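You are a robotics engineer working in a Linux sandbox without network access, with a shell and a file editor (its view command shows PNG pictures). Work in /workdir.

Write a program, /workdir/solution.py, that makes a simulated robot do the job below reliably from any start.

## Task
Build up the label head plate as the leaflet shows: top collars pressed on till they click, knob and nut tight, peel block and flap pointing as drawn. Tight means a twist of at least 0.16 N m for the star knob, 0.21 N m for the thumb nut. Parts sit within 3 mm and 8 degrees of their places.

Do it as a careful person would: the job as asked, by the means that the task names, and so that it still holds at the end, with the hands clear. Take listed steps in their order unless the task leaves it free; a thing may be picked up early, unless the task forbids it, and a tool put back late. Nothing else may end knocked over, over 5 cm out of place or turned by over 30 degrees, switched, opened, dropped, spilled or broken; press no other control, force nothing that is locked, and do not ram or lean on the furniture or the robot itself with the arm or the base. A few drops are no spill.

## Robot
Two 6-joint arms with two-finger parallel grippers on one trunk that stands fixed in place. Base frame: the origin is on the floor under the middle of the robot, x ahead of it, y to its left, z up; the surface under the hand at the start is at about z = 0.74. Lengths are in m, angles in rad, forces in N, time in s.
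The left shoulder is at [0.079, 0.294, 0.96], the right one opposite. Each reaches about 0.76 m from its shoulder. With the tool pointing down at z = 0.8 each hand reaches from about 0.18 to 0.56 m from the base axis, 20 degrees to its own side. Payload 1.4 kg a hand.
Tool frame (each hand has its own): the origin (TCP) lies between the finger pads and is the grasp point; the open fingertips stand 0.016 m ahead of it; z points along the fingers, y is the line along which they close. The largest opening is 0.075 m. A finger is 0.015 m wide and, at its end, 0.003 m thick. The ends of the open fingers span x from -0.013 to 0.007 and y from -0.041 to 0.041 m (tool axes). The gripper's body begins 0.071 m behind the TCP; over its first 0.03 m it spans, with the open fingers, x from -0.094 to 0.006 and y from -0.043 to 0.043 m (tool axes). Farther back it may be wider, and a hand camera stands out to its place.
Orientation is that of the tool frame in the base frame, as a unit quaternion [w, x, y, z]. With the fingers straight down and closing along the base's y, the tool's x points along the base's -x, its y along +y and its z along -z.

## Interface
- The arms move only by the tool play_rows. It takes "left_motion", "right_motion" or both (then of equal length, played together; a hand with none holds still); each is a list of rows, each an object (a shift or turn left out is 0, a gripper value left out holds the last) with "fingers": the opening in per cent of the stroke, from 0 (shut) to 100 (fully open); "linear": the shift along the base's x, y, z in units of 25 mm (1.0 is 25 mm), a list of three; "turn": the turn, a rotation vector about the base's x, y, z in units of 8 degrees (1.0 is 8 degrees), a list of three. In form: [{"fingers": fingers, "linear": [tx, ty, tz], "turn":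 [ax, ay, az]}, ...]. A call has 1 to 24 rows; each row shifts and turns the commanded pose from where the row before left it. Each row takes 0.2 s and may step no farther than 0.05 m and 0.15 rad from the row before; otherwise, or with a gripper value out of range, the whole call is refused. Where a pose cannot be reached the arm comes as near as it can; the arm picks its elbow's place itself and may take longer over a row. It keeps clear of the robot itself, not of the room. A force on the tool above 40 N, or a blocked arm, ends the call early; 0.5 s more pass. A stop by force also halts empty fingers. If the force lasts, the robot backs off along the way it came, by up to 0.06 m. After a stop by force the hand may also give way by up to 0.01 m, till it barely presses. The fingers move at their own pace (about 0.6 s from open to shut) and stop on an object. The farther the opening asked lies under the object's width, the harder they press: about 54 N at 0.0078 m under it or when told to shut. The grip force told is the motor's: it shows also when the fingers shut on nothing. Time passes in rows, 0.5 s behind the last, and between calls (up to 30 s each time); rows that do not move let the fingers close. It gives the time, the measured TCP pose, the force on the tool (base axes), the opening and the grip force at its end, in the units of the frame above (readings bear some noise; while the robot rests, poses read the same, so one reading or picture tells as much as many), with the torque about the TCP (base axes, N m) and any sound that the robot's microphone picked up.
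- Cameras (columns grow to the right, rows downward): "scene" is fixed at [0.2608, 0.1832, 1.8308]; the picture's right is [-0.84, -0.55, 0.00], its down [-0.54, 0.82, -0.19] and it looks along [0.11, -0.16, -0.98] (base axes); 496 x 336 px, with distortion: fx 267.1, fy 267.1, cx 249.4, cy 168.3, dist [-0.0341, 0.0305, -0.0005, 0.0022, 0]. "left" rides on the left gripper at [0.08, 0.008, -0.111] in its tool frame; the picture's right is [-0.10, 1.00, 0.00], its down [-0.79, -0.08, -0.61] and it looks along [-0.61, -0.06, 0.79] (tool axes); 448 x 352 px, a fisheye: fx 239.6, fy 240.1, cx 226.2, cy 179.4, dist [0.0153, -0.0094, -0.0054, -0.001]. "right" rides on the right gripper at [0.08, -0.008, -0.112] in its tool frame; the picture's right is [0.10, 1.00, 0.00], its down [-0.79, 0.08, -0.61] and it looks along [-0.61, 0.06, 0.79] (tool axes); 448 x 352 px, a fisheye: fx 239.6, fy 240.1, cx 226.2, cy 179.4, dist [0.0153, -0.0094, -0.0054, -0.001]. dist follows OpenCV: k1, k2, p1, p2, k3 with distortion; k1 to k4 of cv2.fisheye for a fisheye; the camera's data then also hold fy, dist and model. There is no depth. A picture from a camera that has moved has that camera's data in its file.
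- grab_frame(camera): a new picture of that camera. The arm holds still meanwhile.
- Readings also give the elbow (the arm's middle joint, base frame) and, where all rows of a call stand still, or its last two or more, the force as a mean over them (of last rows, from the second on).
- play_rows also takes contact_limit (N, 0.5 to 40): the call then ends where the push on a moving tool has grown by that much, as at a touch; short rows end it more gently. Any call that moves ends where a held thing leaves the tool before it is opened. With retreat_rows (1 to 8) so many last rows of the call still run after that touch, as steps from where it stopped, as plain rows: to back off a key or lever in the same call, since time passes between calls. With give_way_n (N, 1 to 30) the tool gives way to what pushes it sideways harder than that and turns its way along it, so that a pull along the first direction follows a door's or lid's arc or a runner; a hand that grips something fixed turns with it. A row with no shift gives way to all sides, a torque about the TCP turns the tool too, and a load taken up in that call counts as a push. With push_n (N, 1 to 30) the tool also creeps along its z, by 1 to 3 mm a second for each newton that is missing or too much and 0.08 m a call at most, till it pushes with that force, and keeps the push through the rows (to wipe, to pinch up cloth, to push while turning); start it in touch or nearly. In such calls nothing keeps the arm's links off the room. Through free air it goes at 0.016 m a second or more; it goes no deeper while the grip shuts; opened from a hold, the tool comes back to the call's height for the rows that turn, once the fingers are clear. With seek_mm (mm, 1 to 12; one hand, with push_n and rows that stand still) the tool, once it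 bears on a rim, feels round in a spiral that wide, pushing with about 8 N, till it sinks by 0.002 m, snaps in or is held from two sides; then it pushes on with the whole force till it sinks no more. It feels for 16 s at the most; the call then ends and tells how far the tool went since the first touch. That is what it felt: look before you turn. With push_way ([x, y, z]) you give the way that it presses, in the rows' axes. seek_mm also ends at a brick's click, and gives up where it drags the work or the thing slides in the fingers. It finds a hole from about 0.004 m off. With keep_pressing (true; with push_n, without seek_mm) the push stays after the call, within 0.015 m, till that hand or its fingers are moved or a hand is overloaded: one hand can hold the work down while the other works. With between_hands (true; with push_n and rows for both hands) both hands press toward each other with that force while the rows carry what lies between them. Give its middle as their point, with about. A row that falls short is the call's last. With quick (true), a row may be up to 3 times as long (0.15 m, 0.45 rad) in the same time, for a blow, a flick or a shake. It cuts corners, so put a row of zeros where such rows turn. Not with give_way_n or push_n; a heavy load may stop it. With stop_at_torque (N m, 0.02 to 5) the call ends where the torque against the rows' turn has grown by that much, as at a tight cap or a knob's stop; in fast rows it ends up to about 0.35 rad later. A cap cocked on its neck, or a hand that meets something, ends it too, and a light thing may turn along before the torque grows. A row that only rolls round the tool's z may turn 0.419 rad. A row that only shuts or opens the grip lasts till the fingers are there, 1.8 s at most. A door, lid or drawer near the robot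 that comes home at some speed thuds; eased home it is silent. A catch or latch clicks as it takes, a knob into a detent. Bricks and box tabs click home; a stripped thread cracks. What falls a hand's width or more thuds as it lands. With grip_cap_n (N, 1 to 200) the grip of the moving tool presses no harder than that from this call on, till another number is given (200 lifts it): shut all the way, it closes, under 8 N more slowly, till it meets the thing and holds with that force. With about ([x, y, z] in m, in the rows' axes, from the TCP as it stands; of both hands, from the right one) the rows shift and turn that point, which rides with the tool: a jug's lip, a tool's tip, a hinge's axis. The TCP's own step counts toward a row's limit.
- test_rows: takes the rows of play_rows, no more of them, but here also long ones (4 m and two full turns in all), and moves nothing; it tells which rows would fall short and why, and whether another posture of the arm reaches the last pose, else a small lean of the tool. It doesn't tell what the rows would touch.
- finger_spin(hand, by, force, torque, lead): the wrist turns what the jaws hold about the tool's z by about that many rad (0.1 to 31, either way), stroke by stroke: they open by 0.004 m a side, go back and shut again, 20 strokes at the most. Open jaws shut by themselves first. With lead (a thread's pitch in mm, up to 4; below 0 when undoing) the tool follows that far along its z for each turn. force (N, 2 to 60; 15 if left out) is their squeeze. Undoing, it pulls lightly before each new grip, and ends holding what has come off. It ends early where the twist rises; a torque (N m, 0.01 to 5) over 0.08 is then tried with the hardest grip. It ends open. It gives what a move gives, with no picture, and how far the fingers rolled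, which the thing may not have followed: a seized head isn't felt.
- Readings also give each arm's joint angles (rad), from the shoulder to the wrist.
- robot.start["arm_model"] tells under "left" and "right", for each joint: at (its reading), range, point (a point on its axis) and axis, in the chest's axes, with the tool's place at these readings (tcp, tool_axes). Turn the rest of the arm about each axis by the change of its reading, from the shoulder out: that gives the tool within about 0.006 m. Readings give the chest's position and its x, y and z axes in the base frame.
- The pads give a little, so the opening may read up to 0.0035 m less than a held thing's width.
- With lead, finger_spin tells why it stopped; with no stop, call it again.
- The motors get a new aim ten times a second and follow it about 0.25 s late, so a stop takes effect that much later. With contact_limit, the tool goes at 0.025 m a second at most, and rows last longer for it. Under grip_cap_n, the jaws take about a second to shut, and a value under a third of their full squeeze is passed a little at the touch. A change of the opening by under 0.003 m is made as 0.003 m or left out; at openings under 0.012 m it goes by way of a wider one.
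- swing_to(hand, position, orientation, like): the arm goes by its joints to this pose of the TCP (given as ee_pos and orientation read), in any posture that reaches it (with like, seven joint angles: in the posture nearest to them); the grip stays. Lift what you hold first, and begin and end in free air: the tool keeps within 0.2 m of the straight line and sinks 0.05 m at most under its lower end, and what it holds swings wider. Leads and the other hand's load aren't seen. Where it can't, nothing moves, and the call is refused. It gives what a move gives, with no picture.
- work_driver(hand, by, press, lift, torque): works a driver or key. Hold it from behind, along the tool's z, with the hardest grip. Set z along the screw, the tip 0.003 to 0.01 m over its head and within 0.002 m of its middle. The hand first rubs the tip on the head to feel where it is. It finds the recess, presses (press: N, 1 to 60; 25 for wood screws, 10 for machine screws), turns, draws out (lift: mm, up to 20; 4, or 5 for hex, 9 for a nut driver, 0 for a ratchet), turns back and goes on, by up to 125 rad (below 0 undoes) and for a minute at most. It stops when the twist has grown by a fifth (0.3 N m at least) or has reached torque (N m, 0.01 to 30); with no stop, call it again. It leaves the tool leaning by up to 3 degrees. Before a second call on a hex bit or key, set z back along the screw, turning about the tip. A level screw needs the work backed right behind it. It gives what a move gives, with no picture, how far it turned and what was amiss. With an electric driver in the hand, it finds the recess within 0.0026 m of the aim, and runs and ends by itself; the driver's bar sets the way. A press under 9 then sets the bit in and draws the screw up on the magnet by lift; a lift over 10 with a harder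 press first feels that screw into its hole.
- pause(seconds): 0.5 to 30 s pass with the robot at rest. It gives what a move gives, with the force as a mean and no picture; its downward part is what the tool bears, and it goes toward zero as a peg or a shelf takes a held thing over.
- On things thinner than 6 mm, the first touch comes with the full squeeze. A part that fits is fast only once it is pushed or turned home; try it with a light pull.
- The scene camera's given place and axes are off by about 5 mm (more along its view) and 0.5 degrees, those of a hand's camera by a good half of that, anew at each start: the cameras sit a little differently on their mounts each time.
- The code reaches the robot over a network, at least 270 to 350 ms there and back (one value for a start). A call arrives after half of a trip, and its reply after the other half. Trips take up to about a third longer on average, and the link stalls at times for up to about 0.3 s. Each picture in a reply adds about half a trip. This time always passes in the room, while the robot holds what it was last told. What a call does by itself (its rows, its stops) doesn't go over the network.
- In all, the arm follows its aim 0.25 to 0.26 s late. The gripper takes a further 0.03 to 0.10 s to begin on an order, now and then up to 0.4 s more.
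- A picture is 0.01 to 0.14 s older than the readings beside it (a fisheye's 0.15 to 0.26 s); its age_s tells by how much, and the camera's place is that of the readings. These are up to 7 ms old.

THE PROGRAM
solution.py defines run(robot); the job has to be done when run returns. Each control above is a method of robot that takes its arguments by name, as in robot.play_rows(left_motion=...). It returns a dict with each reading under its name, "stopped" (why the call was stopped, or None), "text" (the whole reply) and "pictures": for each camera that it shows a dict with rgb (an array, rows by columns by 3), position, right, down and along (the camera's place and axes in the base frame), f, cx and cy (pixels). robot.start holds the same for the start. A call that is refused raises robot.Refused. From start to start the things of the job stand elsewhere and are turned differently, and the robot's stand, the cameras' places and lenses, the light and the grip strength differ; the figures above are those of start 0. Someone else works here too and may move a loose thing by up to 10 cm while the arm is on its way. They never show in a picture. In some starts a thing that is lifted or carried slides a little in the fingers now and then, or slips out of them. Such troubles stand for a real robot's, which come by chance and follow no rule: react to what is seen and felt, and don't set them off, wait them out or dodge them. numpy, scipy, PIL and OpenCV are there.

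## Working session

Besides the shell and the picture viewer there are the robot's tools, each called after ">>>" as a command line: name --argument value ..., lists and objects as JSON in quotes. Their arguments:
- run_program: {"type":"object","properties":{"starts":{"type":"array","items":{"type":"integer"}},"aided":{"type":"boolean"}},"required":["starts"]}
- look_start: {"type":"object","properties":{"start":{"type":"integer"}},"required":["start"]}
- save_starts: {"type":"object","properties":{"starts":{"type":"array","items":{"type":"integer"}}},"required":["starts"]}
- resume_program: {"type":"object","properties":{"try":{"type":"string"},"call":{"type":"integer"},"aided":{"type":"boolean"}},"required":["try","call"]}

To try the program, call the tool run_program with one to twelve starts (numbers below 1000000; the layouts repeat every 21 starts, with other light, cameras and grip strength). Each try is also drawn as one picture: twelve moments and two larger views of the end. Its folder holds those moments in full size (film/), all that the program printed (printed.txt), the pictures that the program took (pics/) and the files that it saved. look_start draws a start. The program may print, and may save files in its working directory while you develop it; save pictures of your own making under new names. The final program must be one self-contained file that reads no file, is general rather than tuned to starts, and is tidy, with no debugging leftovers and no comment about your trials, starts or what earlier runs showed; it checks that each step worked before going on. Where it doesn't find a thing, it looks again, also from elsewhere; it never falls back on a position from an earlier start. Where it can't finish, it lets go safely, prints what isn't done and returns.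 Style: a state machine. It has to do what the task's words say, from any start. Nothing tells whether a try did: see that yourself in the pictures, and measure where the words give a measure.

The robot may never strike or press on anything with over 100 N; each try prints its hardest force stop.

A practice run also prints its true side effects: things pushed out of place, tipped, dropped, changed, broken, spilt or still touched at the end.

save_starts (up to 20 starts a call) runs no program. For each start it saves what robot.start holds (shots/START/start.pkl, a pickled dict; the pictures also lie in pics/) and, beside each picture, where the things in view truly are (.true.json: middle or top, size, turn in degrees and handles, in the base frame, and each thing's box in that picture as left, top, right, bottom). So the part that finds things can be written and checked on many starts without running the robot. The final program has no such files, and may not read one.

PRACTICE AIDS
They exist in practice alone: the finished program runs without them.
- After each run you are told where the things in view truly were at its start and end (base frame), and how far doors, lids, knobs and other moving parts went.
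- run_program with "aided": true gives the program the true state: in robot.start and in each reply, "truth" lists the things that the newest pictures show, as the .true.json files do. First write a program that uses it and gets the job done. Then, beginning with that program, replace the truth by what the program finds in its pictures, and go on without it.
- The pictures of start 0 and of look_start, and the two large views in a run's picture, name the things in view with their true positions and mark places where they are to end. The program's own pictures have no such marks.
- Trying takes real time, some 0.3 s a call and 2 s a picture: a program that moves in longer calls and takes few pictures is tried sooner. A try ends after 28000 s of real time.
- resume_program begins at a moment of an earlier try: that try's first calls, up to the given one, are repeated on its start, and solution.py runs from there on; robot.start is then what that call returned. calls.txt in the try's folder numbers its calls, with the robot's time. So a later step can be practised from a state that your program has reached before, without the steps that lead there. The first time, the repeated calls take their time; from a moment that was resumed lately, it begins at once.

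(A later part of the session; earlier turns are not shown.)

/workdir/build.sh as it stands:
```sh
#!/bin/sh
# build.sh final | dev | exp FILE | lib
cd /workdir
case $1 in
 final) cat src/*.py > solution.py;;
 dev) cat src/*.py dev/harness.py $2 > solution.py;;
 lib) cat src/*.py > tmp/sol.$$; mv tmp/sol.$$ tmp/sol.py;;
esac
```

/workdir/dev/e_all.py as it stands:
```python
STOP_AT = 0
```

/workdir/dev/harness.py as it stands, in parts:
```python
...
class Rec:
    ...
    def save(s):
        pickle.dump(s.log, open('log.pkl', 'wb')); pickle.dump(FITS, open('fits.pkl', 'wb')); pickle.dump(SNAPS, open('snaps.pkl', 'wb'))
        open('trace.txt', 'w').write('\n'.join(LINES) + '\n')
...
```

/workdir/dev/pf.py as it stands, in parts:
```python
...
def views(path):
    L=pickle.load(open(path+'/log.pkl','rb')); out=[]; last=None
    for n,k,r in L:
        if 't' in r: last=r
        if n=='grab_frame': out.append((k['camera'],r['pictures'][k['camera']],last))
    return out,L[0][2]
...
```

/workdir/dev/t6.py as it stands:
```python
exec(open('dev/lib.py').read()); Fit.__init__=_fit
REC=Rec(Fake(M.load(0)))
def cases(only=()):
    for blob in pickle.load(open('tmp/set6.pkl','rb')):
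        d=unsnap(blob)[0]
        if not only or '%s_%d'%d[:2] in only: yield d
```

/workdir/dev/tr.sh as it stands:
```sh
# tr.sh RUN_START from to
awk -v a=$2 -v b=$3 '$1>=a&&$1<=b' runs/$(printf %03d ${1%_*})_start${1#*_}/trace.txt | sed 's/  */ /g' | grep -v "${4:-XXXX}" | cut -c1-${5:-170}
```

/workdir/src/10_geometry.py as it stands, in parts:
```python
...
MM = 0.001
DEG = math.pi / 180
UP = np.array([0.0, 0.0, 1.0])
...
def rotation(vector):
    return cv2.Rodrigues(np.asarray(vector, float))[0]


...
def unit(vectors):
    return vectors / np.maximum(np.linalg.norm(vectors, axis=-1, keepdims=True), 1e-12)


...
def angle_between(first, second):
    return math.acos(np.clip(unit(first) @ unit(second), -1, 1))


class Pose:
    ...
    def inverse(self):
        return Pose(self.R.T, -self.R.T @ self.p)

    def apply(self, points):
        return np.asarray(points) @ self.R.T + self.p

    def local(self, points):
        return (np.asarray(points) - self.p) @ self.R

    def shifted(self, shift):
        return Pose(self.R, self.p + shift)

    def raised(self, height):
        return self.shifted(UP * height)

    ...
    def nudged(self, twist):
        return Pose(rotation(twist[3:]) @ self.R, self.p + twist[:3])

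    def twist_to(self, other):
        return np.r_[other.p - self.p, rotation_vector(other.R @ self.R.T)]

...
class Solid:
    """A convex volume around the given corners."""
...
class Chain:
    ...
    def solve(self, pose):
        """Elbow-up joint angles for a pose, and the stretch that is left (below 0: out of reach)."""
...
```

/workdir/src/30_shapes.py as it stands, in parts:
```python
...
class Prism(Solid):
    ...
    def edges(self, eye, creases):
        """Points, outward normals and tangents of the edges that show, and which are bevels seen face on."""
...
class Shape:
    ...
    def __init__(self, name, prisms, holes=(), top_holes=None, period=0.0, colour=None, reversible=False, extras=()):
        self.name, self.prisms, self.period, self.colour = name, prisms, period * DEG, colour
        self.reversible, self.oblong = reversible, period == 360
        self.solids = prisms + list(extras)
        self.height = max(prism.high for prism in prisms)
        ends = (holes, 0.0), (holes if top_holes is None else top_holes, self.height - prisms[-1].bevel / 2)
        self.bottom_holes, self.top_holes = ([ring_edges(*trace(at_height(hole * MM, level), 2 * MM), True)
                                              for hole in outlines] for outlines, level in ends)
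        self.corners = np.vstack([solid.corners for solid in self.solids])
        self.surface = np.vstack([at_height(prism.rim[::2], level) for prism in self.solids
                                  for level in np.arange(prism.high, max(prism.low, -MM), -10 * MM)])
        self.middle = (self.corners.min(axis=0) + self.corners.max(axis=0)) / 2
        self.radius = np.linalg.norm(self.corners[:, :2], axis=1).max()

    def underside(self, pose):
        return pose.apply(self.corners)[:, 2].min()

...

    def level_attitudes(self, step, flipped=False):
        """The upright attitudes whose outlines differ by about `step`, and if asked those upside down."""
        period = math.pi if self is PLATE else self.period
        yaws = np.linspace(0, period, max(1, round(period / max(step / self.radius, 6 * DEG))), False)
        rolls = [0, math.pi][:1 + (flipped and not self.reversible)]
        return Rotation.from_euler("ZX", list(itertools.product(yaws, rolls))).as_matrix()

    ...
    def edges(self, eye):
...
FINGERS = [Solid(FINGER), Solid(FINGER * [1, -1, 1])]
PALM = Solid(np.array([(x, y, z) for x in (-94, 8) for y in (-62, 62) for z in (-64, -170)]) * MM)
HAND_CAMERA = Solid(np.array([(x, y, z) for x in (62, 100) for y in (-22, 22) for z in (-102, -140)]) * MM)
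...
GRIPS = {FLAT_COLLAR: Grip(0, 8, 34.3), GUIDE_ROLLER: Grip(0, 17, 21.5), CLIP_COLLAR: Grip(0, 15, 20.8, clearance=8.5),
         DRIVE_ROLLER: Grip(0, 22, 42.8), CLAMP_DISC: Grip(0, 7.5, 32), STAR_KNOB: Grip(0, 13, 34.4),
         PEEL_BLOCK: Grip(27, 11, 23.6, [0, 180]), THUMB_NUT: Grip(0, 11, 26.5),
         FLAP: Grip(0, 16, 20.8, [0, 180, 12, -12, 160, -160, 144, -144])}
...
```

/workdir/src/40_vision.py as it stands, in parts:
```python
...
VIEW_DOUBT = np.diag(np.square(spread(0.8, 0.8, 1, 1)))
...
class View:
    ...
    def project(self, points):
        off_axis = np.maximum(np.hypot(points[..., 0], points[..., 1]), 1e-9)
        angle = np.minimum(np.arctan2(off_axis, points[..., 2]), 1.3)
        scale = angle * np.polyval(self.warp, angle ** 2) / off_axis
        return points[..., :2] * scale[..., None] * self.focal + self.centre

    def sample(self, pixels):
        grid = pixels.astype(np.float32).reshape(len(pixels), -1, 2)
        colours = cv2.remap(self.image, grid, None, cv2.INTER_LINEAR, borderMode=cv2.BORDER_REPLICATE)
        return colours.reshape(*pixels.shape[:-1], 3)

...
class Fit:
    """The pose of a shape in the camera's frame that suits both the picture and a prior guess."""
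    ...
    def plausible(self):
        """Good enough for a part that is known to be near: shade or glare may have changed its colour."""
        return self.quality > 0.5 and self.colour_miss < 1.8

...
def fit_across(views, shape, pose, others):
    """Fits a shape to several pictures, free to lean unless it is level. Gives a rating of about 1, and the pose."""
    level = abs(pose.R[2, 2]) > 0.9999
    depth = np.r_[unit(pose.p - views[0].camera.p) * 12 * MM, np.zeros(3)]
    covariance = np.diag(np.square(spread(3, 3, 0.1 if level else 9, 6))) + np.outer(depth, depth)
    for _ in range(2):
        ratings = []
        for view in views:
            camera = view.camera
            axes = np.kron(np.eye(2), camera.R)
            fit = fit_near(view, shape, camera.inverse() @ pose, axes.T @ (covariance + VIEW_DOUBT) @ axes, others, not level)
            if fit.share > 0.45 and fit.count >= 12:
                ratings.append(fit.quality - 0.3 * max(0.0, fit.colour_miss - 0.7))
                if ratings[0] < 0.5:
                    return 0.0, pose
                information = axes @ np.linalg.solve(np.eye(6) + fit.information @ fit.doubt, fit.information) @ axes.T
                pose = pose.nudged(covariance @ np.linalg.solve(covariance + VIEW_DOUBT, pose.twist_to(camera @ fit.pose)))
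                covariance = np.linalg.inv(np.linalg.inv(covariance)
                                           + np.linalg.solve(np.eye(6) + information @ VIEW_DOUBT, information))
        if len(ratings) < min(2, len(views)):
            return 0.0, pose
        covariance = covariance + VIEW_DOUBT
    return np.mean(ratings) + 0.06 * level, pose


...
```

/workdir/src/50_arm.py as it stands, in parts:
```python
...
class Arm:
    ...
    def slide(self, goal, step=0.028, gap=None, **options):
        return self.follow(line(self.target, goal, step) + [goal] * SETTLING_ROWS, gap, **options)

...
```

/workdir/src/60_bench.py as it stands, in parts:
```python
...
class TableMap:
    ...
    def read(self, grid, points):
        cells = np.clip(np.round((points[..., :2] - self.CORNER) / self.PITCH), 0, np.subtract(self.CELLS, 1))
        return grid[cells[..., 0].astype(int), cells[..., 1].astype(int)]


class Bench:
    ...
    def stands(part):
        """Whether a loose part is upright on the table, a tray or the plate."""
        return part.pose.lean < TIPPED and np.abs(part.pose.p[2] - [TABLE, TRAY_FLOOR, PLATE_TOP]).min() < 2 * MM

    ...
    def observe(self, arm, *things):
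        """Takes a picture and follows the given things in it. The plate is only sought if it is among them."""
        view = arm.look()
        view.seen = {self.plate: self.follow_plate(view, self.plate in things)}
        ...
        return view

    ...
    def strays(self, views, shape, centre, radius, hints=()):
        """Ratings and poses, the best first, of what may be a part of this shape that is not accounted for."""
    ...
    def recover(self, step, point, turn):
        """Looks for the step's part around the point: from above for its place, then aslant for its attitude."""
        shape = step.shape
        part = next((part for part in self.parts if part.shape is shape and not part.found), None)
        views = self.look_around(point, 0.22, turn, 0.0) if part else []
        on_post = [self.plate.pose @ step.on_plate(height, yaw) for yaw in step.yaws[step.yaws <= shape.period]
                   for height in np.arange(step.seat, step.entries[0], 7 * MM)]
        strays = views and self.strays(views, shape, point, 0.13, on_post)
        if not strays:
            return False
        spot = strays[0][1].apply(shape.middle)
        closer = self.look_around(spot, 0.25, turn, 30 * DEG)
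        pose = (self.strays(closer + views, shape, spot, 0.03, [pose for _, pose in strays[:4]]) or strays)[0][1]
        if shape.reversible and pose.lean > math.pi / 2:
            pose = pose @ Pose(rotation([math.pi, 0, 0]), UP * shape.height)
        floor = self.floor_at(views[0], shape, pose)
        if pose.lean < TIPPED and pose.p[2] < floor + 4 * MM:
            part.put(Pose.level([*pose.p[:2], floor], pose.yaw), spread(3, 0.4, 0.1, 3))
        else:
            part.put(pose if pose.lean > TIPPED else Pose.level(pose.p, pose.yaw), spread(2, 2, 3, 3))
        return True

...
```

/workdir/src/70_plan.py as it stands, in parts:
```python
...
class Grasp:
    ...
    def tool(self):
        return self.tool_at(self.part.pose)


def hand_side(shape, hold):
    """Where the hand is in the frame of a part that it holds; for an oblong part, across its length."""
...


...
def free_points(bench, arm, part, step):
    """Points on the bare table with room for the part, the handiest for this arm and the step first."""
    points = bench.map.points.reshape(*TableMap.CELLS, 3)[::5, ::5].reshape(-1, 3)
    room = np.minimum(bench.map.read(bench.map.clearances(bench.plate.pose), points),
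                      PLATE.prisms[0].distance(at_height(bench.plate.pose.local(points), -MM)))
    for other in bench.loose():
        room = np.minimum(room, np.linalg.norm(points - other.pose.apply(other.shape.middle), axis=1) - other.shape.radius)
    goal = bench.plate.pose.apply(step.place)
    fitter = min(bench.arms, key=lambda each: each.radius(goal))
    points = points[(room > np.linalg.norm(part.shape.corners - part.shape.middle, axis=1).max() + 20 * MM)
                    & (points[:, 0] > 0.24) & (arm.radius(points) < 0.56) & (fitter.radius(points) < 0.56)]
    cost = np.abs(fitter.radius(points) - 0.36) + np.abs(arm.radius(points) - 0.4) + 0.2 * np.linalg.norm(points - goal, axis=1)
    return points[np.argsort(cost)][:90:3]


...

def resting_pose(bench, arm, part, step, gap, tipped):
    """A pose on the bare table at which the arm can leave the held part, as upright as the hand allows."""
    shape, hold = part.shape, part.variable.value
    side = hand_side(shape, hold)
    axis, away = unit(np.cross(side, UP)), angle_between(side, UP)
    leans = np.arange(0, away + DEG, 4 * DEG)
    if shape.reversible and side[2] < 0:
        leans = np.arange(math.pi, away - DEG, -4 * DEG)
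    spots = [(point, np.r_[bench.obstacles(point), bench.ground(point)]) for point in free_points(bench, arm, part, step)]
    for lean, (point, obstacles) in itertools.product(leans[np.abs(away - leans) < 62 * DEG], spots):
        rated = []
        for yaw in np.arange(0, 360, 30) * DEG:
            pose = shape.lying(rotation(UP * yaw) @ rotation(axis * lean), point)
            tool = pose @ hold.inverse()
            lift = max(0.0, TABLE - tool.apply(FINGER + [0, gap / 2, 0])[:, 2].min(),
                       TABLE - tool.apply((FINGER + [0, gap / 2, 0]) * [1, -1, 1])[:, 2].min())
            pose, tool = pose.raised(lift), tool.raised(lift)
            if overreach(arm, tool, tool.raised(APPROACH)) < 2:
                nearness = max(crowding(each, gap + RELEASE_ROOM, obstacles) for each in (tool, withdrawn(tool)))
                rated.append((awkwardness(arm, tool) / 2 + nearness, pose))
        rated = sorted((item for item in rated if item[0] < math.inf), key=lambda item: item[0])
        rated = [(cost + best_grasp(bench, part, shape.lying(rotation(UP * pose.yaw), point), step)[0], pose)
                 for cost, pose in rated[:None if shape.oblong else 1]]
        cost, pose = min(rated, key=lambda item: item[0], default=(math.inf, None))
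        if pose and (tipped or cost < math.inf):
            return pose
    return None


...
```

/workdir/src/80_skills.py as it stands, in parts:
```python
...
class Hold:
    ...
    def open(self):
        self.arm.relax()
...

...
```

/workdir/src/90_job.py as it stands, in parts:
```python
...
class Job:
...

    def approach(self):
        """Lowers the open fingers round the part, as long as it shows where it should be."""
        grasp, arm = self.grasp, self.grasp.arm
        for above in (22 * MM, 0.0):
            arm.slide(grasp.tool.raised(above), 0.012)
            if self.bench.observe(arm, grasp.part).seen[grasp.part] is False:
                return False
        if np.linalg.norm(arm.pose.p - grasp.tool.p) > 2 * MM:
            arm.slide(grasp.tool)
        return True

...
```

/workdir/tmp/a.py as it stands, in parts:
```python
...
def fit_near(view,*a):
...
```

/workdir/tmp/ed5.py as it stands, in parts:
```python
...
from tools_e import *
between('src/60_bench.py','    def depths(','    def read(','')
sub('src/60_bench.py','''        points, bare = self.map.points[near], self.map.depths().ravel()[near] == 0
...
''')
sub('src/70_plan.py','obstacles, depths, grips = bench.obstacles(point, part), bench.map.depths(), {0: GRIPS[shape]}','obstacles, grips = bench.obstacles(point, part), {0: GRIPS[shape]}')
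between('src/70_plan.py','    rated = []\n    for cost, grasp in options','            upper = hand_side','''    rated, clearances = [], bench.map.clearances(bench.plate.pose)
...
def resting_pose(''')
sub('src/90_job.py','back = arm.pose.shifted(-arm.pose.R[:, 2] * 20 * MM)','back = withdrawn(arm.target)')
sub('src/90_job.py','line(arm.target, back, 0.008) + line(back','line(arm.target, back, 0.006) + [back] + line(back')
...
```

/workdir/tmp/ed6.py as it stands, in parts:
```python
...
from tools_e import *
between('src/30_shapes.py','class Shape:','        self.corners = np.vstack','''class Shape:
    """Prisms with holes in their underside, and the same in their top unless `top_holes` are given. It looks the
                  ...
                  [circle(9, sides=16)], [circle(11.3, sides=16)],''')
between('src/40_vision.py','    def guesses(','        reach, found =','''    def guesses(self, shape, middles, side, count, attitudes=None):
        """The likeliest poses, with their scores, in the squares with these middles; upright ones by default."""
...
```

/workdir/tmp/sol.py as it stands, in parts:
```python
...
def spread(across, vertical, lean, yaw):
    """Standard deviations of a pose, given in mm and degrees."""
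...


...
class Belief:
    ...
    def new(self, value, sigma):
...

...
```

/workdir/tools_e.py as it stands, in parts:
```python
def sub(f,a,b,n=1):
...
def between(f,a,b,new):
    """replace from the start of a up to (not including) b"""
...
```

```bash
cd /workdir && ls runs/035_start10 runs/035_start10/film; python -c "
from PIL import Image
import glob
f=sorted(glob.glob('runs/035_start10/film/*')); print(Image.open(f[0]).size)
ims=[Image.open(x) for x in f[:12]]
w,h=ims[0].size
m=Image.new('RGB',(w*3,h*2))
for i,k in enumerate([2,3,4,5,6,7]): m.paste(ims[k],((i%3)*w,(i//3)*h))
m.thumbnail((1600,1600)); m.save('tmp/a.png')"
```

```text
runs/035_start10:
calls.txt
film
film.png
fits.pkl
log.pkl
pics
printed.txt
snaps.pkl
solution.py
trace.txt

runs/035_start10/film:
00_0s.png
01_80s.png
02_193s.png
03_391s.png
04_692s.png
05_899s.png
06_1190s.png
07_1648s.png
08_2219s.png
09_2466s.png
10_2660s.png
11_2854s.png
(640, 400)
```

View /workdir/tmp/a.png

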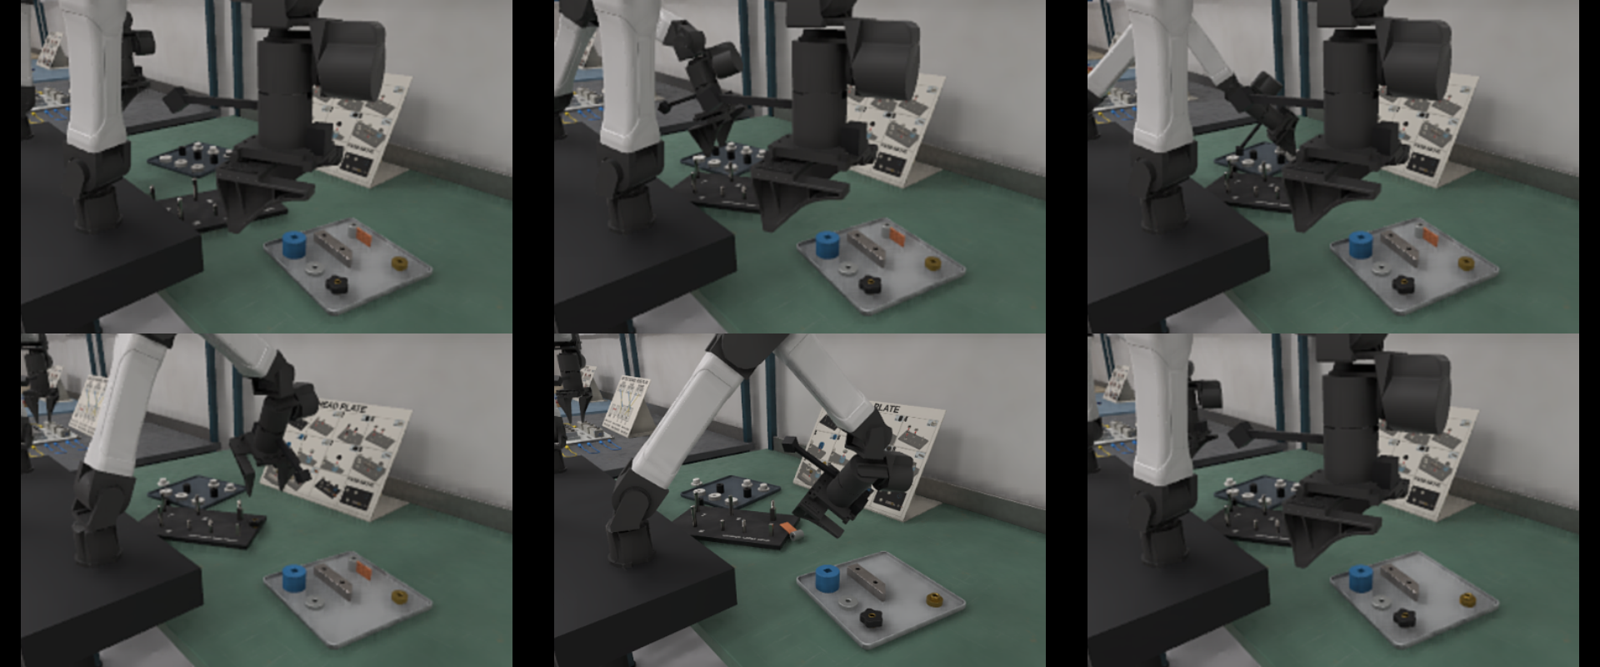

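```bash
cd /workdir && sh dev/tr.sh 35_2 513 826 "see . plate[^|]*$\|cpu" 200 | sed 's/see . plate[^|]*|/see/' | grep -v "strays 1 $" | head -90; cat tmp/base.txt
```

```text
 513 1289 DROP star knob from [ 394.5 -347.2 864.5] to [ 429. -357. 762.] tilt 90 on plate False
 513 1289 LOST star knob 1 
 514 1292 SEARCH star knob 1 
 523 1312 strays 3 
 533 1350 strays 1 0.78[ 265.5 -161.2 777.5] l93 0.73[ 265. -164.7 777.2] l93
 542 1379 strays 3 
 544 1397 strays 1 0.71[ 261.3 -198.9 777.3] l93 0.63[ 264.3 -175.4 778.9] l92
 554 1422 strays 3 
 557 1439 strays 1 0.73[ 436.8 -365.2 760.7] l91 0.63[ 495.8 -390.6 766.1] l121
 566 1463 strays 3 
 569 1479 strays 1 0.66[ 461.3 -351.2 765.7] l59
 578 1502 strays 3 
 589 1544 strays 1 0.69[ 267.7 -149.8 773.9] l92 0.68[ 264.2 -177. 773. ] l93
 601 1586 strays 3 
 614 1644 strays 1 0.74[497.7 566.2 787. ] l57 0.57[493.7 562. 794.7] l53
 623 1668 strays 3 
 627 1687 strays 1 0.62[404.9 642.7 762.4] l124 0.58[316.5 635.8 792.9] l49
 636 1713 strays 3 
 636 1713 CHOOSE star knob 1 
 636 1713 SEARCH star knob 2 
 649 1756 strays 3 
 652 1775 stock flar flar flar guer guer guer clar clar drer clsc peck thut flap
 655 1788 stock flar flar guer guer guer clar clar drer clsc peck thut flap
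 658 1800 strays 1 0.74[ 266. -161.2 773.8] l93
 667 1829 strays 3 
 667 1829 stock flar flar guer guer guer clar clar drer clsc peck thut flap
 669 1850 strays 1 0.69[ 261.5 -198.3 776.2] l92 0.64[ 264.4 -175. 778.4] l92
 678 1876 strays 3 
 678 1876 stock flar flar guer guer guer clar clar drer clsc peck thut flap
 680 1895 strays 1 0.73[ 436.1 -364.7 761.9] l90
 689 1920 strays 3 
 689 1920 stock flar flar guer guer guer clar clar drer clsc peck thut flap
 691 1939 strays 1 0.78[ 463. -349.9 762.6] l58 0.57[ 421.5 -370. 763.4] l88
 701 1963 strays 3 
 701 1963 stock flar flar guer guer guer clar clar drer clsc stob peck thut
 701 1963 CHOOSE star knob 2 
 701 1963 PICK star knob 1 right tilt0 swing-60 [ 442.9 -341.9 744. ]
 704 1985 stock flar flar guer guer guer clar clar drer clsc peck thut
 704 1985 CHOOSE star knob 3 
 704 1985 SEARCH star knob 3 
 713 2008 strays 3 0.56[ 437.2 -362.5 753.7] l0
 723 2042 strays 6 0.66[ 436.2 -364. 762.2] l90
 723 2042 CHOOSE star knob 4 
 723 2042 PICK star knob 2 right tilt18 swing-37 [ 443.8 -369.9 762.2]
 726 2058 see star T n81 q0.68 s0.6 c1.1/n81 q0.68 s0.6 c1.0 err[ 14.7 -13.3 9.3] yaw0.3 lean88/90
 728 2062 see star T n81 q0.66 s0.6 c1.0/n80 q0.64 s0.6 c0.9 err[ 14.7 -13.5 9.1] yaw0.4 lean89/90
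 731 2065 see star T n82 q0.70 s0.7 c0.9/n82 q0.69 s0.5 c0.9 err[ 14.6 -13.5 9.1] yaw0.4 lean89/90
 732 2068 close True gap35.6 [ 0.5 -0. 9.9]
 732 2068 LIFT star knob 1 
 734 2070 see star T n70 q0.74 s3.2 c1.1/n70 q0.74 s2.6 c1.0 err[ 15.8 -13.2 8.9] yaw3.8 lean88/91
 734 2070 SET_DOWN star knob 1 
 738 2081 see star T n70 q0.80 s1.0 c0.6/n70 q0.80 s0.8 c0.6 err[-0.5 -9.6 -4.3] yaw-2.0 lean29/149
 741 2090 SEARCH star knob 4 
 752 2114 strays 3 0.91[ 351.4 -581.3 749. ] l180 0.91[ 351.4 -581.3 749. ] l180
 762 2146 strays 6 0.89[ 351.4 -581.7 749. ] l180 0.89[ 351.4 -581.7 749. ] l180
 762 2146 CHOOSE star knob 5 
 762 2146 PICK star knob 3 right tilt48 swing0 [ 350.1 -581.9 758.5]
 766 2168 see star T n123 q0.61 s0.6 c0.9/n123 q0.62 s0.6 c0.9 err[ 4.9 -2.5 18.7] yaw-0.2 lean179/180
 769 2172 see star T n123 q0.55 s1.6 c1.7/n123 q0.57 s1.3 c1.7 err[ 4.7 -2. 19.4] yaw-0.4 lean179/180
 772 2176 see star F n123 q0.58 s1.1 c2.7/n116 q0.61 s0.5 c2.9 err[ 4.7 -2. 19.4] yaw-0.4 lean179/180
 773 2179 close True gap35.3 [ 3.2 -0. 13.2]
 773 2179 LIFT star knob 2 
 776 2182 see star T n110 q0.58 s1.8 c1.6/n112 q0.55 s1.3 c1.6 err[ 6.3 -3. 19.8] yaw0.1 lean179/179
 776 2182 SET_DOWN star knob 2 
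 780 2194 see star T n110 q0.55 s0.9 c1.2/n112 q0.52 s1.0 c1.4 err[-0.1 -9.5 6.6] yaw2.6 lean89/88
 784 2204 SEARCH star knob 5 
 794 2230 strays 3 0.94[ 480.2 -153.3 749. ] l180 0.94[ 480.3 -153.1 748.2] l180
 804 2266 strays 6 0.88[ 480.7 -154.7 749.5] l180 0.88[ 480.7 -154.7 749.5] l180
 804 2266 CHOOSE star knob 6 
 804 2266 PICK star knob 4 right tilt48 swing61 [ 479.5 -155.2 759. ]
 808 2288 see star T n125 q0.66 s0.8 c0.5/n125 q0.66 s0.7 c0.5 err[ 2.8 -0.9 19. ] yaw0.6 lean178/180
 811 2292 see star F n124 q0.58 s1.2 c2.2/n124 q0.62 s0.9 c2.1 err[ 2.8 -0.9 19. ] yaw0.6 lean178/180
 814 2295 see star F n124 q0.57 s2.1 c3.8/n125 q0.53 s1.7 c3.7 err[ 2.8 -0.9 19. ] yaw0.6 lean178/180
 816 2300 close True gap35.6 [ 4.2 0. 13.3]
 816 2300 LIFT star knob 3 
 819 2303 see star F n114 q0.60 s4.7 c2.2/n112 q0.49 s1.4 c3.0 err[ 1.9 -0.9 18.1] yaw0.5 lean178/179
 819 2303 SET_DOWN star knob 3 
 823 2317 see star F n113 q0.65 s1.6 c2.5/n113 q0.66 s1.1 c2.5 err[ 4.3 -8.9 10.1] yaw0.4 lean93/92
 826 2326 RESULT star knob False None time 1037 setdowns 3 searches 6
 826 2326 CHOOSE thumb nut 1 
 826 2326 PICK thumb nut 1 right tilt16 swing0 [ 527.5 -552.3 744. ]
35_10  212 guide    0 ok  0.97 d1.5 l0  |                 ok  0.96 d2.2 l0  |                 12s
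35_10  282 clip-  118 ok  0.95 d2.7 l2  |0.58 d110 l36    ok  0.87 d1.8 l1  |                 15s
35_10  323 clip-    0 ok  0.88 d0.5 l0  |0.63 d110 l34    ok  0.80 d0.4 l3  |                 19s
35_10  379 star     0 ok  0.79 d1.9 l0  |                 ok  0.78 d1.9 l0  |                 19s
35_10  440 thumb  180 BAD -             |0.65 d4 l39      BAD -             |0.62 d5 l0       15s
35_10  464 thumb  180 BAD -             |0.63 d4 l147     BAD -             |0.63 d5 l0       17s
35_10  524 flap   92 ok  0.64 d1.5 l1  |                 ok  0.59 d1.1 l2  |                 15s
35_10  567 flap   90 ok  0.66 d3.5 l0  |                 ok  0.71 d3.1 l1  |                 18s
35_10  606 flap   90 ok  0.71 d2.3 l0  |                 ok  0.74 d1.8 l1  |                 17s
35_10  644 flap   90 ok  0.55 d4.3 l1  |                 ok  0.71 d3.0 l0  |                 18s
35_10  689 flap   90 ok  0.74 d3.3 l0  |                 ok  0.71 d2.9 l0  |                 19s
35_10  754 peel    90 ok  0.87 d1.4 l3  |0.76 d24 l95     ok  0.82 d2.2 l5  |0.68 d23 l99     32s
35_10  791 peel   172 BAD 0.64 d3.6 l2  |0.67 d9 l56      ok  0.82 d2.1 l0  |0.57 d22 l0      30s
35_10  835 peel  None ok  -             |                 ok  -             |                 30s
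35_10  866 peel   172 BAD -             |0.65 d163 l70    BAD -             |                 33s
35_10  899 peel   172 BAD -             |0.60 d158 l80    BAD -             |                 31s
35_10  950 drive  180 ok  0.81 d3.9 l0  |                 ok  0.97 d2.5 l0  |                 15s
35_10 1006 flat   180 ok  0.94 d1.7 l0  |                 ok  0.98 d2.1 l0  |                 16s
35_10 1066 clamp    0 ok  1.00 d2.2 l3  |0.60 d3 l15      ok  1.01 d2.3 l0  |                 15s
35_10 1100 clamp    0 ok  0.99 d1.1 l2  |                 ok  1.02 d1.4 l0  |                 14s
35_2   204 guide   90 ok  0.76 d2.5 l0  |                 ok  0.77 d2.2 l1  |                 8s
35_2   249 guide  180 ok  1.03 d3.3 l0  |                 ok  1.03 d3.4 l0  |                 10s
35_2   301 clip-  180 ok  0.92 d2.5 l0  |0.61 d174 l34    ok  0.91 d2.3 l0  |                 16s
35_2   346 clip-  180 ok  1.00 d3.8 l0  |0.69 d163 l35    ok  1.00 d4.0 l0  |0.60 d3 l157     23s
35_2   393 clip-  180 ok  1.05 d3.5 l0  |0.84 d2 l163     ok  1.05 d3.3 l0  |0.80 d2 l164     22s
35_2   435 clip-  180 ok  1.03 d3.8 l0  |0.59 d66 l39     ok  0.98 d3.4 l0  |                 18s
35_2   477 clip-  117 ok  0.87 d4.3 l2  |                 ok  0.88 d3.5 l2  |0.56 d16 l62     13s
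35_2   723 star    90 BAD -             |0.56 d11 l0      ok  0.65 d8.0 l0  |                 17s
35_2   762 star   180 ok  0.91 d5.1 l0  |0.65 d4 l163     ok  0.89 d5.2 l0  |0.58 d8 l0       21s
35_2   804 star   180 ok  0.94 d3.1 l0  |0.59 d7 l0       ok  0.88 d3.3 l0  |0.57 d7 l0       21s
35_2   885 thumb   90 ok  0.60 d3.8 l11 |0.57 d4 l114     ok  0.69 d2.7 l3  |                 10s
35_2   918 thumb   32 ok  0.91 d2.7 l2  |0.71 d4 l0       ok  0.72 d2.5 l3  |                 14s
35_2   955 thumb    0 ok  1.00 d2.8 l0  |0.66 d5 l38      ok  1.00 d2.7 l0  |0.71 d5 l46      15s
35_2  1008 flap    0 ok  0.86 d4.7 l0  |                 ok  0.90 d4.7 l0  |                 24s
35_2  1046 flap    0 ok  0.88 d3.1 l1  |                 ok  0.92 d3.0 l0  |                 17s
35_2  1113 peel   180 ok  0.99 d1.0 l0  |0.77 d1 l0       ok  0.99 d1.1 l0  |0.78 d1 l0       47s
35_2  1154 peel   180 ok  0.90 d2.9 l0  |0.57 d4 l165     ok  0.96 d2.9 l0  |0.84 d2 l0       52s
35_2  1193 peel   180 ok  1.02 d5.1 l0  |0.87 d5 l0       ok  1.00 d5.0 l0  |0.86 d4 l0       40s
35_2  1231 peel   180 ok  0.69 d4.1 l5  |0.66 d4 l4       ok  0.93 d3.9 l0  |0.76 d4 l0       47s
35_2  1272 peel   180 ok  0.97 d2.5 l0  |0.80 d3 l0       ok  0.99 d2.6 l0  |0.83 d3 l0       46s
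35_2  1348 drive   90 ok  0.96 d0.9 l2  |                 ok  0.96 d1.7 l0  |                 12s
35_2  1388 drive  180 ok  0.92 d3.5 l0  |                 ok  1.00 d3.3 l0  |                 14s
35_2  1443 flat     0 ok  1.02 d0.9 l0  |0.76 d3 l18      ok  1.02 d0.6 l0  |0.60 d1 l16      15s
35_5   273 clip-    0 ok  0.81 d1.7 l0  |0.57 d120 l37    ok  0.89 d1.9 l0  |0.56 d10 l124    19s
35_5   329 star    90 ok  0.62 d1.5 l1  |                 ok  0.59 d1.7 l1  |                 19s
35_5   370 star     0 ok  0.86 d0.8 l0  |0.85 d4 l15      ok  0.89 d1.1 l0  |0.73 d4 l24      19s
35_5   429 thumb    0 ok  0.98 d1.5 l0  |0.62 d4 l44      BAD -             |                 12s
35_5   469 thumb   48 BAD -             |0.76 d7 l0       ok  0.91 d1.2 l0  |0.63 d3 l6       16s
35_5   509 thumb    0 ok  1.00 d1.3 l0  |0.70 d4 l34      ok  0.96 d0.7 l0  |0.57 d5 l56      16s
35_5   539 thumb  180 BAD -             |0.70 d6 l0       BAD -             |0.68 d6 l0       17s
35_5   579 thumb   90 ok  0.58 d1.3 l11 |                 ok  0.73 d1.1 l1  |                 13s
35_5   654 flap  180 ok  1.01 d1.0 l0  |0.76 d4 l164     ok  0.99 d1.3 l0  |                 15s
35_5   715 peel     0 BAD 0.61 d4.7 l0  |0.72 d154 l43    BAD -             |0.70 d180 l128   44s
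35_5   736 peel     0 ok  0.86 d2.5 l0  |0.77 d2 l180     ok  0.88 d2.7 l0  |0.76 d2 l180     46s
35_5   795 drive   90 ok  0.98 d2.1 l1  |                 ok  0.95 d2.4 l1  |                 13s
35_5   836 drive  149 ok  0.96 d1.3 l1  |                 ok  0.93 d0.7 l1  |                 13s
35_5   876 drive  180 ok  0.92 d2.5 l0  |                 ok  0.99 d2.2 l0  |                 14s
35_5   932 flat     0 ok  1.03 d1.6 l0  |0.70 d4 l21      ok  1.03 d1.5 l0  |                 12s
35_5   990 clamp  180 ok  0.79 d2.3 l0  |                 BAD -             |                 13s
```

```bash
cd /workdir && cat tools_e.py; cat > tmp/x1.py <<'E'
def vote(view, shape, pose, others, reach=10):
    points, outward, tangents, soft = shape.edges(pose.local(np.zeros(3)))
    pixels, ahead = (view.project(pose.apply(points + offset * 0.1 * MM)) for offset in (0, tangents))
    normals = unit(ahead - pixels)[:, ::-1] * [1, -1]
    steps = np.arange(-1.5 * reach - 2, 1.5 * reach + 2.1, 0.5)
    colours = view.sample(pixels[:, None] + normals[:, None] * steps[:, None])
    strength = np.linalg.norm(2 * gaussian_filter1d(colours, 2, axis=1, order=1), axis=2) / math.sqrt(3)
    shifts = np.mgrid[-reach:reach + 1, -reach:reach + 1].reshape(2, -1).T
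    votes = np.take_along_axis(strength / (strength + 4), np.round(2 * (normals @ shifts.T - steps[0])).astype(int), axis=1)
    best = shifts[(votes.mean(axis=0) - 0.1 * (shifts ** 2).sum(axis=1) / reach ** 2).argmax()]
    return pose.shifted(np.r_[best / view.focal, 0] * np.linalg.norm(pose.p))
def fit_across(views, shape, pose, others):
    level = abs(pose.R[2, 2]) > 0.9999
    depth = np.r_[unit(pose.p - views[0].camera.p) * 12 * MM, np.zeros(3)]
    covariance = np.diag(np.square(spread(3, 3, 0.1 if level else 9, 6))) + np.outer(depth, depth)
    for _ in range(2):
        ratings = []
        for view in views:
            camera = view.camera
            axes = np.kron(np.eye(2), camera.R)
            guess, doubt = camera.inverse() @ pose, axes.T @ (covariance + VIEW_DOUBT) @ axes
            fit = fit_near(view, shape, guess, doubt, others, not level)
            if fit.quality < .85:
                if MODE: guess = vote(view, shape, guess, others)
                fit = max(fit, Fit(view, shape, guess, doubt, [2.5, 2], others, not level), key=lambda fit: fit.quality)
            if fit.share > 0.45 and fit.count >= 12:
                ratings.append(fit.quality - 0.3 * max(0.0, fit.colour_miss - 0.7))
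                if ratings[0] < 0.5:
                    return 0.0, pose
                information = axes @ np.linalg.solve(np.eye(6) + fit.information @ fit.doubt, fit.information) @ axes.T
                pose = pose.nudged(covariance @ np.linalg.solve(covariance + VIEW_DOUBT, pose.twist_to(camera @ fit.pose)))
                covariance = np.linalg.inv(np.linalg.inv(covariance)
                                           + np.linalg.solve(np.eye(6) + information @ VIEW_DOUBT, information))
        if len(ratings) < min(2, len(views)):
            return 0.0, pose
        covariance = covariance + VIEW_DOUBT
    return np.mean(ratings) + 0.06 * level, pose
MODE=int(os.environ.get('MODE',0))
E
export OMP_NUM_THREADS=1 OPENBLAS_NUM_THREADS=1; S="35_10_440 35_10_464 35_10_791 35_10_866 35_2_723 35_2_885 35_5_429 35_5_469 35_5_539 35_5_715 35_5_990 35_5_329 35_10_524"
(X=tmp/x1.py MODE=0 python dev/t6all.py 2 $S > tmp/c0.txt &  X=tmp/x1.py MODE=1 python dev/t6all.py 2 $S > tmp/c1.txt; wait); cat tmp/c0.txt; echo; cat tmp/c1.txt
```

```text
def sub(f,a,b,n=1):
    f='/workdir/'+f; s=open(f).read(); assert a in s,(f,a); open(f,'w').write(s.replace(a,b,n))
def between(f,a,b,new):
    """replace from the start of a up to (not including) b"""
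    f='/workdir/'+f; s=open(f).read(); i=s.index(a); j=len(s) if b is None else s.index(b,i+len(a)); open(f,'w').write(s[:i]+new+s[j:])
35_10  440 thumb  180 ok  0.82 d2.4 l0  |0.66 d5 l0       BAD 0.58 d1.7 l0  |0.65 d5 l0       18s
35_10  464 thumb  180 ok  0.79 d1.9 l0  |0.64 d5 l147     BAD -             |                 20s
35_10  524 flap   92 ok  0.64 d1.6 l0  |                 ok  0.59 d1.1 l2  |                 17s
35_10  791 peel   172 ok  0.82 d2.5 l0  |0.67 d4 l8       ok  0.84 d2.0 l0  |0.73 d2 l8       38s
35_10  866 peel   172 BAD -             |0.65 d163 l70    BAD -             |                 40s
35_2   723 star    90 BAD -             |0.57 d12 l0      BAD -             |0.66 d8 l89      21s
35_2   885 thumb   90 BAD 0.68 d4.8 l0  |0.72 d5 l37      BAD -             |0.63 d7 l46      15s
35_5   329 star    90 ok  0.63 d1.4 l1  |                 ok  0.59 d1.7 l1  |                 23s
35_5   429 thumb    0 ok  0.98 d1.5 l0  |0.86 d2 l18      ok  0.95 d1.3 l0  |0.69 d3 l18      18s
35_5   469 thumb   48 ok  0.91 d2.0 l2  |0.76 d7 l0       ok  0.91 d1.2 l0  |0.63 d4 l0       21s
35_5   539 thumb  180 ok  0.90 d0.9 l0  |0.71 d6 l0       ok  0.92 d0.8 l0  |0.69 d6 l0       23s
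35_5   715 peel     0 BAD 0.66 d4.0 l0  |0.72 d154 l43    BAD -             |0.70 d180 l128   44s
35_5   990 clamp  180 ok  0.78 d2.5 l0  |                 ok  0.83 d1.1 l0  |                 16s

35_10  440 thumb  180 ok  0.81 d2.2 l0  |0.68 d4 l0       ok  0.83 d2.1 l0  |0.67 d4 l0       19s
35_10  464 thumb  180 ok  0.77 d2.3 l0  |0.66 d6 l63      ok  0.79 d2.5 l0  |0.62 d5 l0       21s
35_10  524 flap   92 ok  0.64 d1.6 l0  |                 ok  0.61 d1.2 l0  |                 16s
35_10  791 peel   172 ok  0.82 d2.6 l0  |0.70 d2 l7       ok  0.84 d2.0 l0  |0.72 d2 l8       42s
35_10  866 peel   172 BAD -             |0.65 d163 l70    BAD -             |                 42s
35_2   723 star    90 BAD -             |                 ok  0.65 d7.9 l0  |                 23s
35_2   885 thumb   90 BAD 0.70 d4.1 l3  |0.70 d6 l31      ok  0.72 d3.8 l0  |0.67 d7 l43      15s
35_5   329 star    90 ok  0.62 d1.4 l1  |                 ok  0.60 d1.7 l1  |                 24s
35_5   429 thumb    0 ok  0.98 d1.5 l0  |0.84 d2 l16      ok  0.95 d1.3 l0  |0.63 d3 l49      19s
35_5   469 thumb   48 ok  0.90 d2.0 l1  |0.72 d7 l18      ok  0.91 d1.2 l0  |0.70 d6 l0       22s
35_5   539 thumb  180 ok  0.88 d0.9 l0  |0.71 d6 l0       ok  0.90 d0.8 l0  |0.69 d6 l0       23s
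35_5   715 peel     0 BAD 0.66 d4.0 l0  |0.72 d154 l43    BAD -             |0.71 d179 l128   47s
35_5   990 clamp  180 ok  0.78 d2.7 l0  |0.58 d79 l89     ok  0.84 d1.2 l0  |0.55 d11 l41     17s
```

```bash
cd /workdir && python - <<'E'
from tools_e import *
sub('src/30_shapes.py','''        self.radius = np.linalg.norm(self.corners[:, :2], axis=1).max()
''','''        self.radius = np.linalg.norm(self.corners[:, :2], axis=1).max()
        self.mass_centre = np.average([prism.corners.mean(axis=0) for prism in prisms], axis=0,
                                      weights=[ConvexHull(prism.corners).volume for prism in prisms])
''')
sub('src/30_shapes.py','''    def level_attitudes(''','''    def mass_height(self, attitude):
        """How high the centre of mass is when the shape touches the ground in this attitude."""
        return ((self.mass_centre - self.corners) @ attitude[2]).max()

    def level_attitudes(''')
sub('src/30_shapes.py','''PALM = Solid(np.array([(x, y, z) for x in (-94, 8) for y in (-62, 62) for z in (-64, -170)]) * MM)''',
'''PALM = Solid(np.array([(x, side * y, z) for x in (-94, 8) for side in (-1, 1)
                       for y, z in ((46, -64), (62, -170))]) * MM)''')
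between('src/70_plan.py','def resting_pose(','    spots =','''def righting_leans(shape, side):
    """The attitudes, the most upright first, to which a hand on this side of a part can turn it over the table,
    and in which it stays or falls towards upright when it is let go."""
    axis, step = unit(np.cross(side, UP)), 3 * DEG
    leans = np.arange(0, math.pi, step)
    if shape.reversible and side[2] < 0:
        leans, step = math.pi - leans, -step
    return [rotation(axis * lean) for lean in leans if abs(angle_between(side, UP) - lean) < 66 * DEG
            and np.diff([shape.mass_height(rotation(axis * (lean + k * step))) for k in range(3)]).min() > 0]


def resting_pose(bench, arm, part, step, gap, tipped):
    """A pose on the bare table at which the arm can leave the held part, as upright as the hand allows."""
    shape, hold = part.shape, part.variable.value
''')
sub('src/70_plan.py','for lean, (point, obstacles) in itertools.product(leans[np.abs(away - leans) < 62 * DEG], spots):','for attitude, (point, obstacles) in itertools.product(righting_leans(shape, hand_side(shape, hold)), spots):')
sub('src/70_plan.py','rotation(UP * yaw) @ rotation(axis * lean), point)','rotation(UP * yaw) @ attitude, point)')
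sub('src/70_plan.py','def righting_leans(','def righting_attitudes(');sub('src/70_plan.py','product(righting_leans(','product(righting_attitudes(')
sub('src/70_plan.py','(points[:, 0] > 0.24)','(points[:, 0] > 0.27)')
sub('src/40_vision.py','''def fit_across(''','''def snapped(view, shape, pose, reach=10):
    """The pose in the camera's frame, shifted by up to `reach` pixels to where most of its edges find one."""
    points, _, tangents, _ = shape.edges(pose.local(np.zeros(3)))
    pixels, ahead = (view.project(pose.apply(points + offset * 0.1 * MM)) for offset in (0, tangents))
    normals = unit(ahead - pixels)[:, ::-1] * [1, -1]
    steps = np.arange(-1.5 * reach - 2, 1.5 * reach + 2.1, 0.5)
    colours = view.sample(pixels[:, None] + normals[:, None] * steps[:, None])
    strength = np.linalg.norm(2 * gaussian_filter1d(colours, 2, axis=1, order=1), axis=2) / math.sqrt(3)
    shifts = np.mgrid[-reach:reach + 1, -reach:reach + 1].reshape(2, -1).T
    columns = np.round(2 * (normals @ shifts.T - steps[0])).astype(int)
    votes = np.take_along_axis(strength / (strength + 4), columns, axis=1).mean(axis=0)
    best = shifts[(votes - 0.1 * (shifts ** 2).sum(axis=1) / reach ** 2).argmax()]
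    return pose.shifted(np.r_[best / view.focal, 0] * np.linalg.norm(pose.p))


def fit_across(''')
sub('src/40_vision.py','''            fit = fit_near(view, shape, camera.inverse() @ pose, axes.T @ (covariance + VIEW_DOUBT) @ axes, others, not level)
''','''            guess, doubt = camera.inverse() @ pose, axes.T @ (covariance + VIEW_DOUBT) @ axes
            fit = fit_near(view, shape, guess, doubt, others, not level)
            if fit.quality < 0.85:
                near = Fit(view, shape, snapped(view, shape, guess), doubt, [2.5, 2], others, not level)
                fit = near if near.quality > fit.quality else fit
''')
sub('src/60_bench.py','''        pose = (self.strays(closer + views, shape, spot, 0.03, [pose for _, pose in strays[:4]]) or strays)[0][1]
''','''        strays = self.strays(closer + views, shape, spot, 0.03, [pose for _, pose in strays[:4]])
        if not strays:
            return False
        pose = strays[0][1]
''')
sub('src/40_vision.py','return self.quality > 0.5 and self.colour_miss < 1.8','return bool(self.quality > 0.5 and self.colour_miss < 1.8)')
between('src/90_job.py','    def approach(self):','        if np.linalg.norm(arm.pose.p - grasp','''    def approach(self):
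        """Lowers the open fingers round the part; tells whether it was where it should be."""
        grasp, arm, misses = self.grasp, self.grasp.arm, 0
        for above in (22 * MM, 0.0):
            arm.slide(grasp.tool.raised(above), 0.012)
            misses += self.bench.observe(arm, grasp.part).seen[grasp.part] is False
        if misses == 2 and self.bench.stands(grasp.part) and not self.shunned:
            return False
''')
E
cat > tmp/a.py <<'E'
exec(open('dev/lib.py').read())
for sh in GRIPS:
    for away in (45,90,135):
        side=rotation([away*DEG,0,0]).T@UP
        print(sh.name,away,sh.mass_centre*1e3,[round(angle_between(R[:,2],UP)/DEG) for R in righting_attitudes(sh,side)])
E
python tmp/a.py
```

```text
flat collar 45 [-0. -0.  6.] [0, 3, 6, 9, 12, 15, 18, 21, 24, 27, 30, 33, 36, 39, 42, 45, 48, 51, 54, 57, 60, 63, 66, 90, 93, 96, 99, 102]
flat collar 90 [-0. -0.  6.] [24, 27, 30, 33, 36, 39, 42, 45, 48, 51, 54, 57, 60, 63, 66, 90, 93, 96, 99, 102]
flat collar 135 [-0. -0.  6.] [180, 177, 174, 171, 168, 165, 162, 159, 156, 153, 150, 147, 144, 141, 138, 135, 132, 129, 126, 123, 120, 117, 114, 90, 87, 84, 81, 78]
guide roller 45 [-0.  0. 13.] [0, 3, 6, 9, 12, 15, 18, 21, 24, 27, 30, 33, 36, 90, 93, 96, 99, 102, 105, 108]
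guide roller 90 [-0.  0. 13.] [24, 27, 30, 33, 36, 90, 93, 96, 99, 102, 105, 108, 111, 114, 117, 120, 123, 126, 129, 132]
guide roller 135 [-0.  0. 13.] [180, 177, 174, 171, 168, 165, 162, 159, 156, 153, 150, 147, 144, 90, 87, 84, 81, 78, 75, 72]
clip-on collar 45 [-0.    0.    7.36] [0, 3, 6, 9, 12, 15, 18, 21, 24, 27, 30, 33, 36, 39, 42, 45, 48, 51, 54, 57, 60, 63]
clip-on collar 90 [-0.    0.    7.36] [24, 27, 30, 33, 36, 39, 42, 45, 48, 51, 54, 57, 60, 63, 117, 120, 123, 126, 129]
clip-on collar 135 [-0.    0.    7.36] [117, 120, 123, 126, 129]
drive roller 45 [ 0.  0. 17.] [0, 3, 6, 9, 12, 15, 18, 21, 24, 27, 30, 33, 36, 39, 42, 45, 90, 93, 96, 99, 102, 105, 108]
drive roller 90 [ 0.  0. 17.] [24, 27, 30, 33, 36, 39, 42, 45, 90, 93, 96, 99, 102, 105, 108, 111, 114, 117, 120, 123]
drive roller 135 [ 0.  0. 17.] [180, 177, 174, 171, 168, 165, 162, 159, 156, 153, 150, 147, 144, 141, 138, 135, 90, 87, 84, 81, 78, 75, 72]
clamp disc 45 [-0.   0.   4.5] [0, 3, 6, 9, 12, 15, 18, 21, 24, 27, 30, 33, 36, 39, 42, 45, 48, 51, 54, 57, 60, 63, 66, 69, 90, 93, 96, 99]
clamp disc 90 [-0.   0.   4.5] [24, 27, 30, 33, 36, 39, 42, 45, 48, 51, 54, 57, 60, 63, 66, 69, 90, 93, 96, 99]
clamp disc 135 [-0.   0.   4.5] [180, 177, 174, 171, 168, 165, 162, 159, 156, 153, 150, 147, 144, 141, 138, 135, 132, 129, 126, 123, 120, 117, 114, 111, 90, 87, 84, 81]
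star knob 45 [-0.    0.   11.96] [0, 3, 6, 9, 12, 15, 18, 21, 24, 27, 30, 39, 42, 45, 48, 51, 54, 57, 60, 63, 66, 69, 72, 90, 93, 96, 99, 102, 105]
star knob 90 [-0.    0.   11.96] [24, 27, 30, 39, 42, 45, 48, 51, 54, 57, 60, 63, 66, 69, 72, 90, 93, 96, 99, 102, 105]
star knob 135 [-0.    0.   11.96] [69, 72, 90, 93, 96, 99, 102, 105]
peel block 45 [42.2 -1.2  9. ] [0, 3, 6, 9, 12, 15, 18, 21, 24, 27, 30, 33, 36, 39, 42, 45, 90, 93, 96, 99, 102, 105, 108]
peel block 90 [42.2 -1.2  9. ] [24, 27, 30, 33, 36, 39, 42, 45, 90, 93, 96, 99, 102, 105, 108, 111, 114, 117, 120, 123]
peel block 135 [42.2 -1.2  9. ] [90, 93, 96, 99, 102, 105, 108, 111, 114, 117, 120, 123]
thumb nut 45 [-0.   -0.    9.63] [0, 3, 6, 9, 12, 15, 18, 21, 24, 27, 30, 33, 45, 48, 51, 54, 57, 60, 63, 66, 69, 90, 93, 96, 99, 102, 105, 108]
thumb nut 90 [-0.   -0.    9.63] [24, 27, 30, 33, 45, 48, 51, 54, 57, 60, 63, 66, 69, 90, 93, 96, 99, 102, 105, 108]
thumb nut 135 [-0.   -0.    9.63] [69, 90, 93, 96, 99, 102, 105, 108]
flap 45 [ 6.92  0.   13.  ] [0, 3, 6, 9, 12, 15, 18, 21, 24, 27, 30, 33, 90, 93, 96, 99, 102, 105, 108]
flap 90 [ 6.92  0.   13.  ] [24, 27, 30, 33, 90, 93, 96, 99, 102, 105, 108, 111, 114, 117, 120, 123, 126, 129, 132, 135]
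flap 135 [ 6.92  0.   13.  ] [180, 177, 174, 171, 168, 165, 162, 159, 156, 153, 150, 147, 90, 87, 84, 81, 78, 75, 72]
```

```bash
cd /workdir && sed -i 's/and not self.shunned:/and len(self.shunned) < 2:/' src/90_job.py && ./build.sh dev dev/e_all.py && python -c "import solution"
```

```text
(no output)
```

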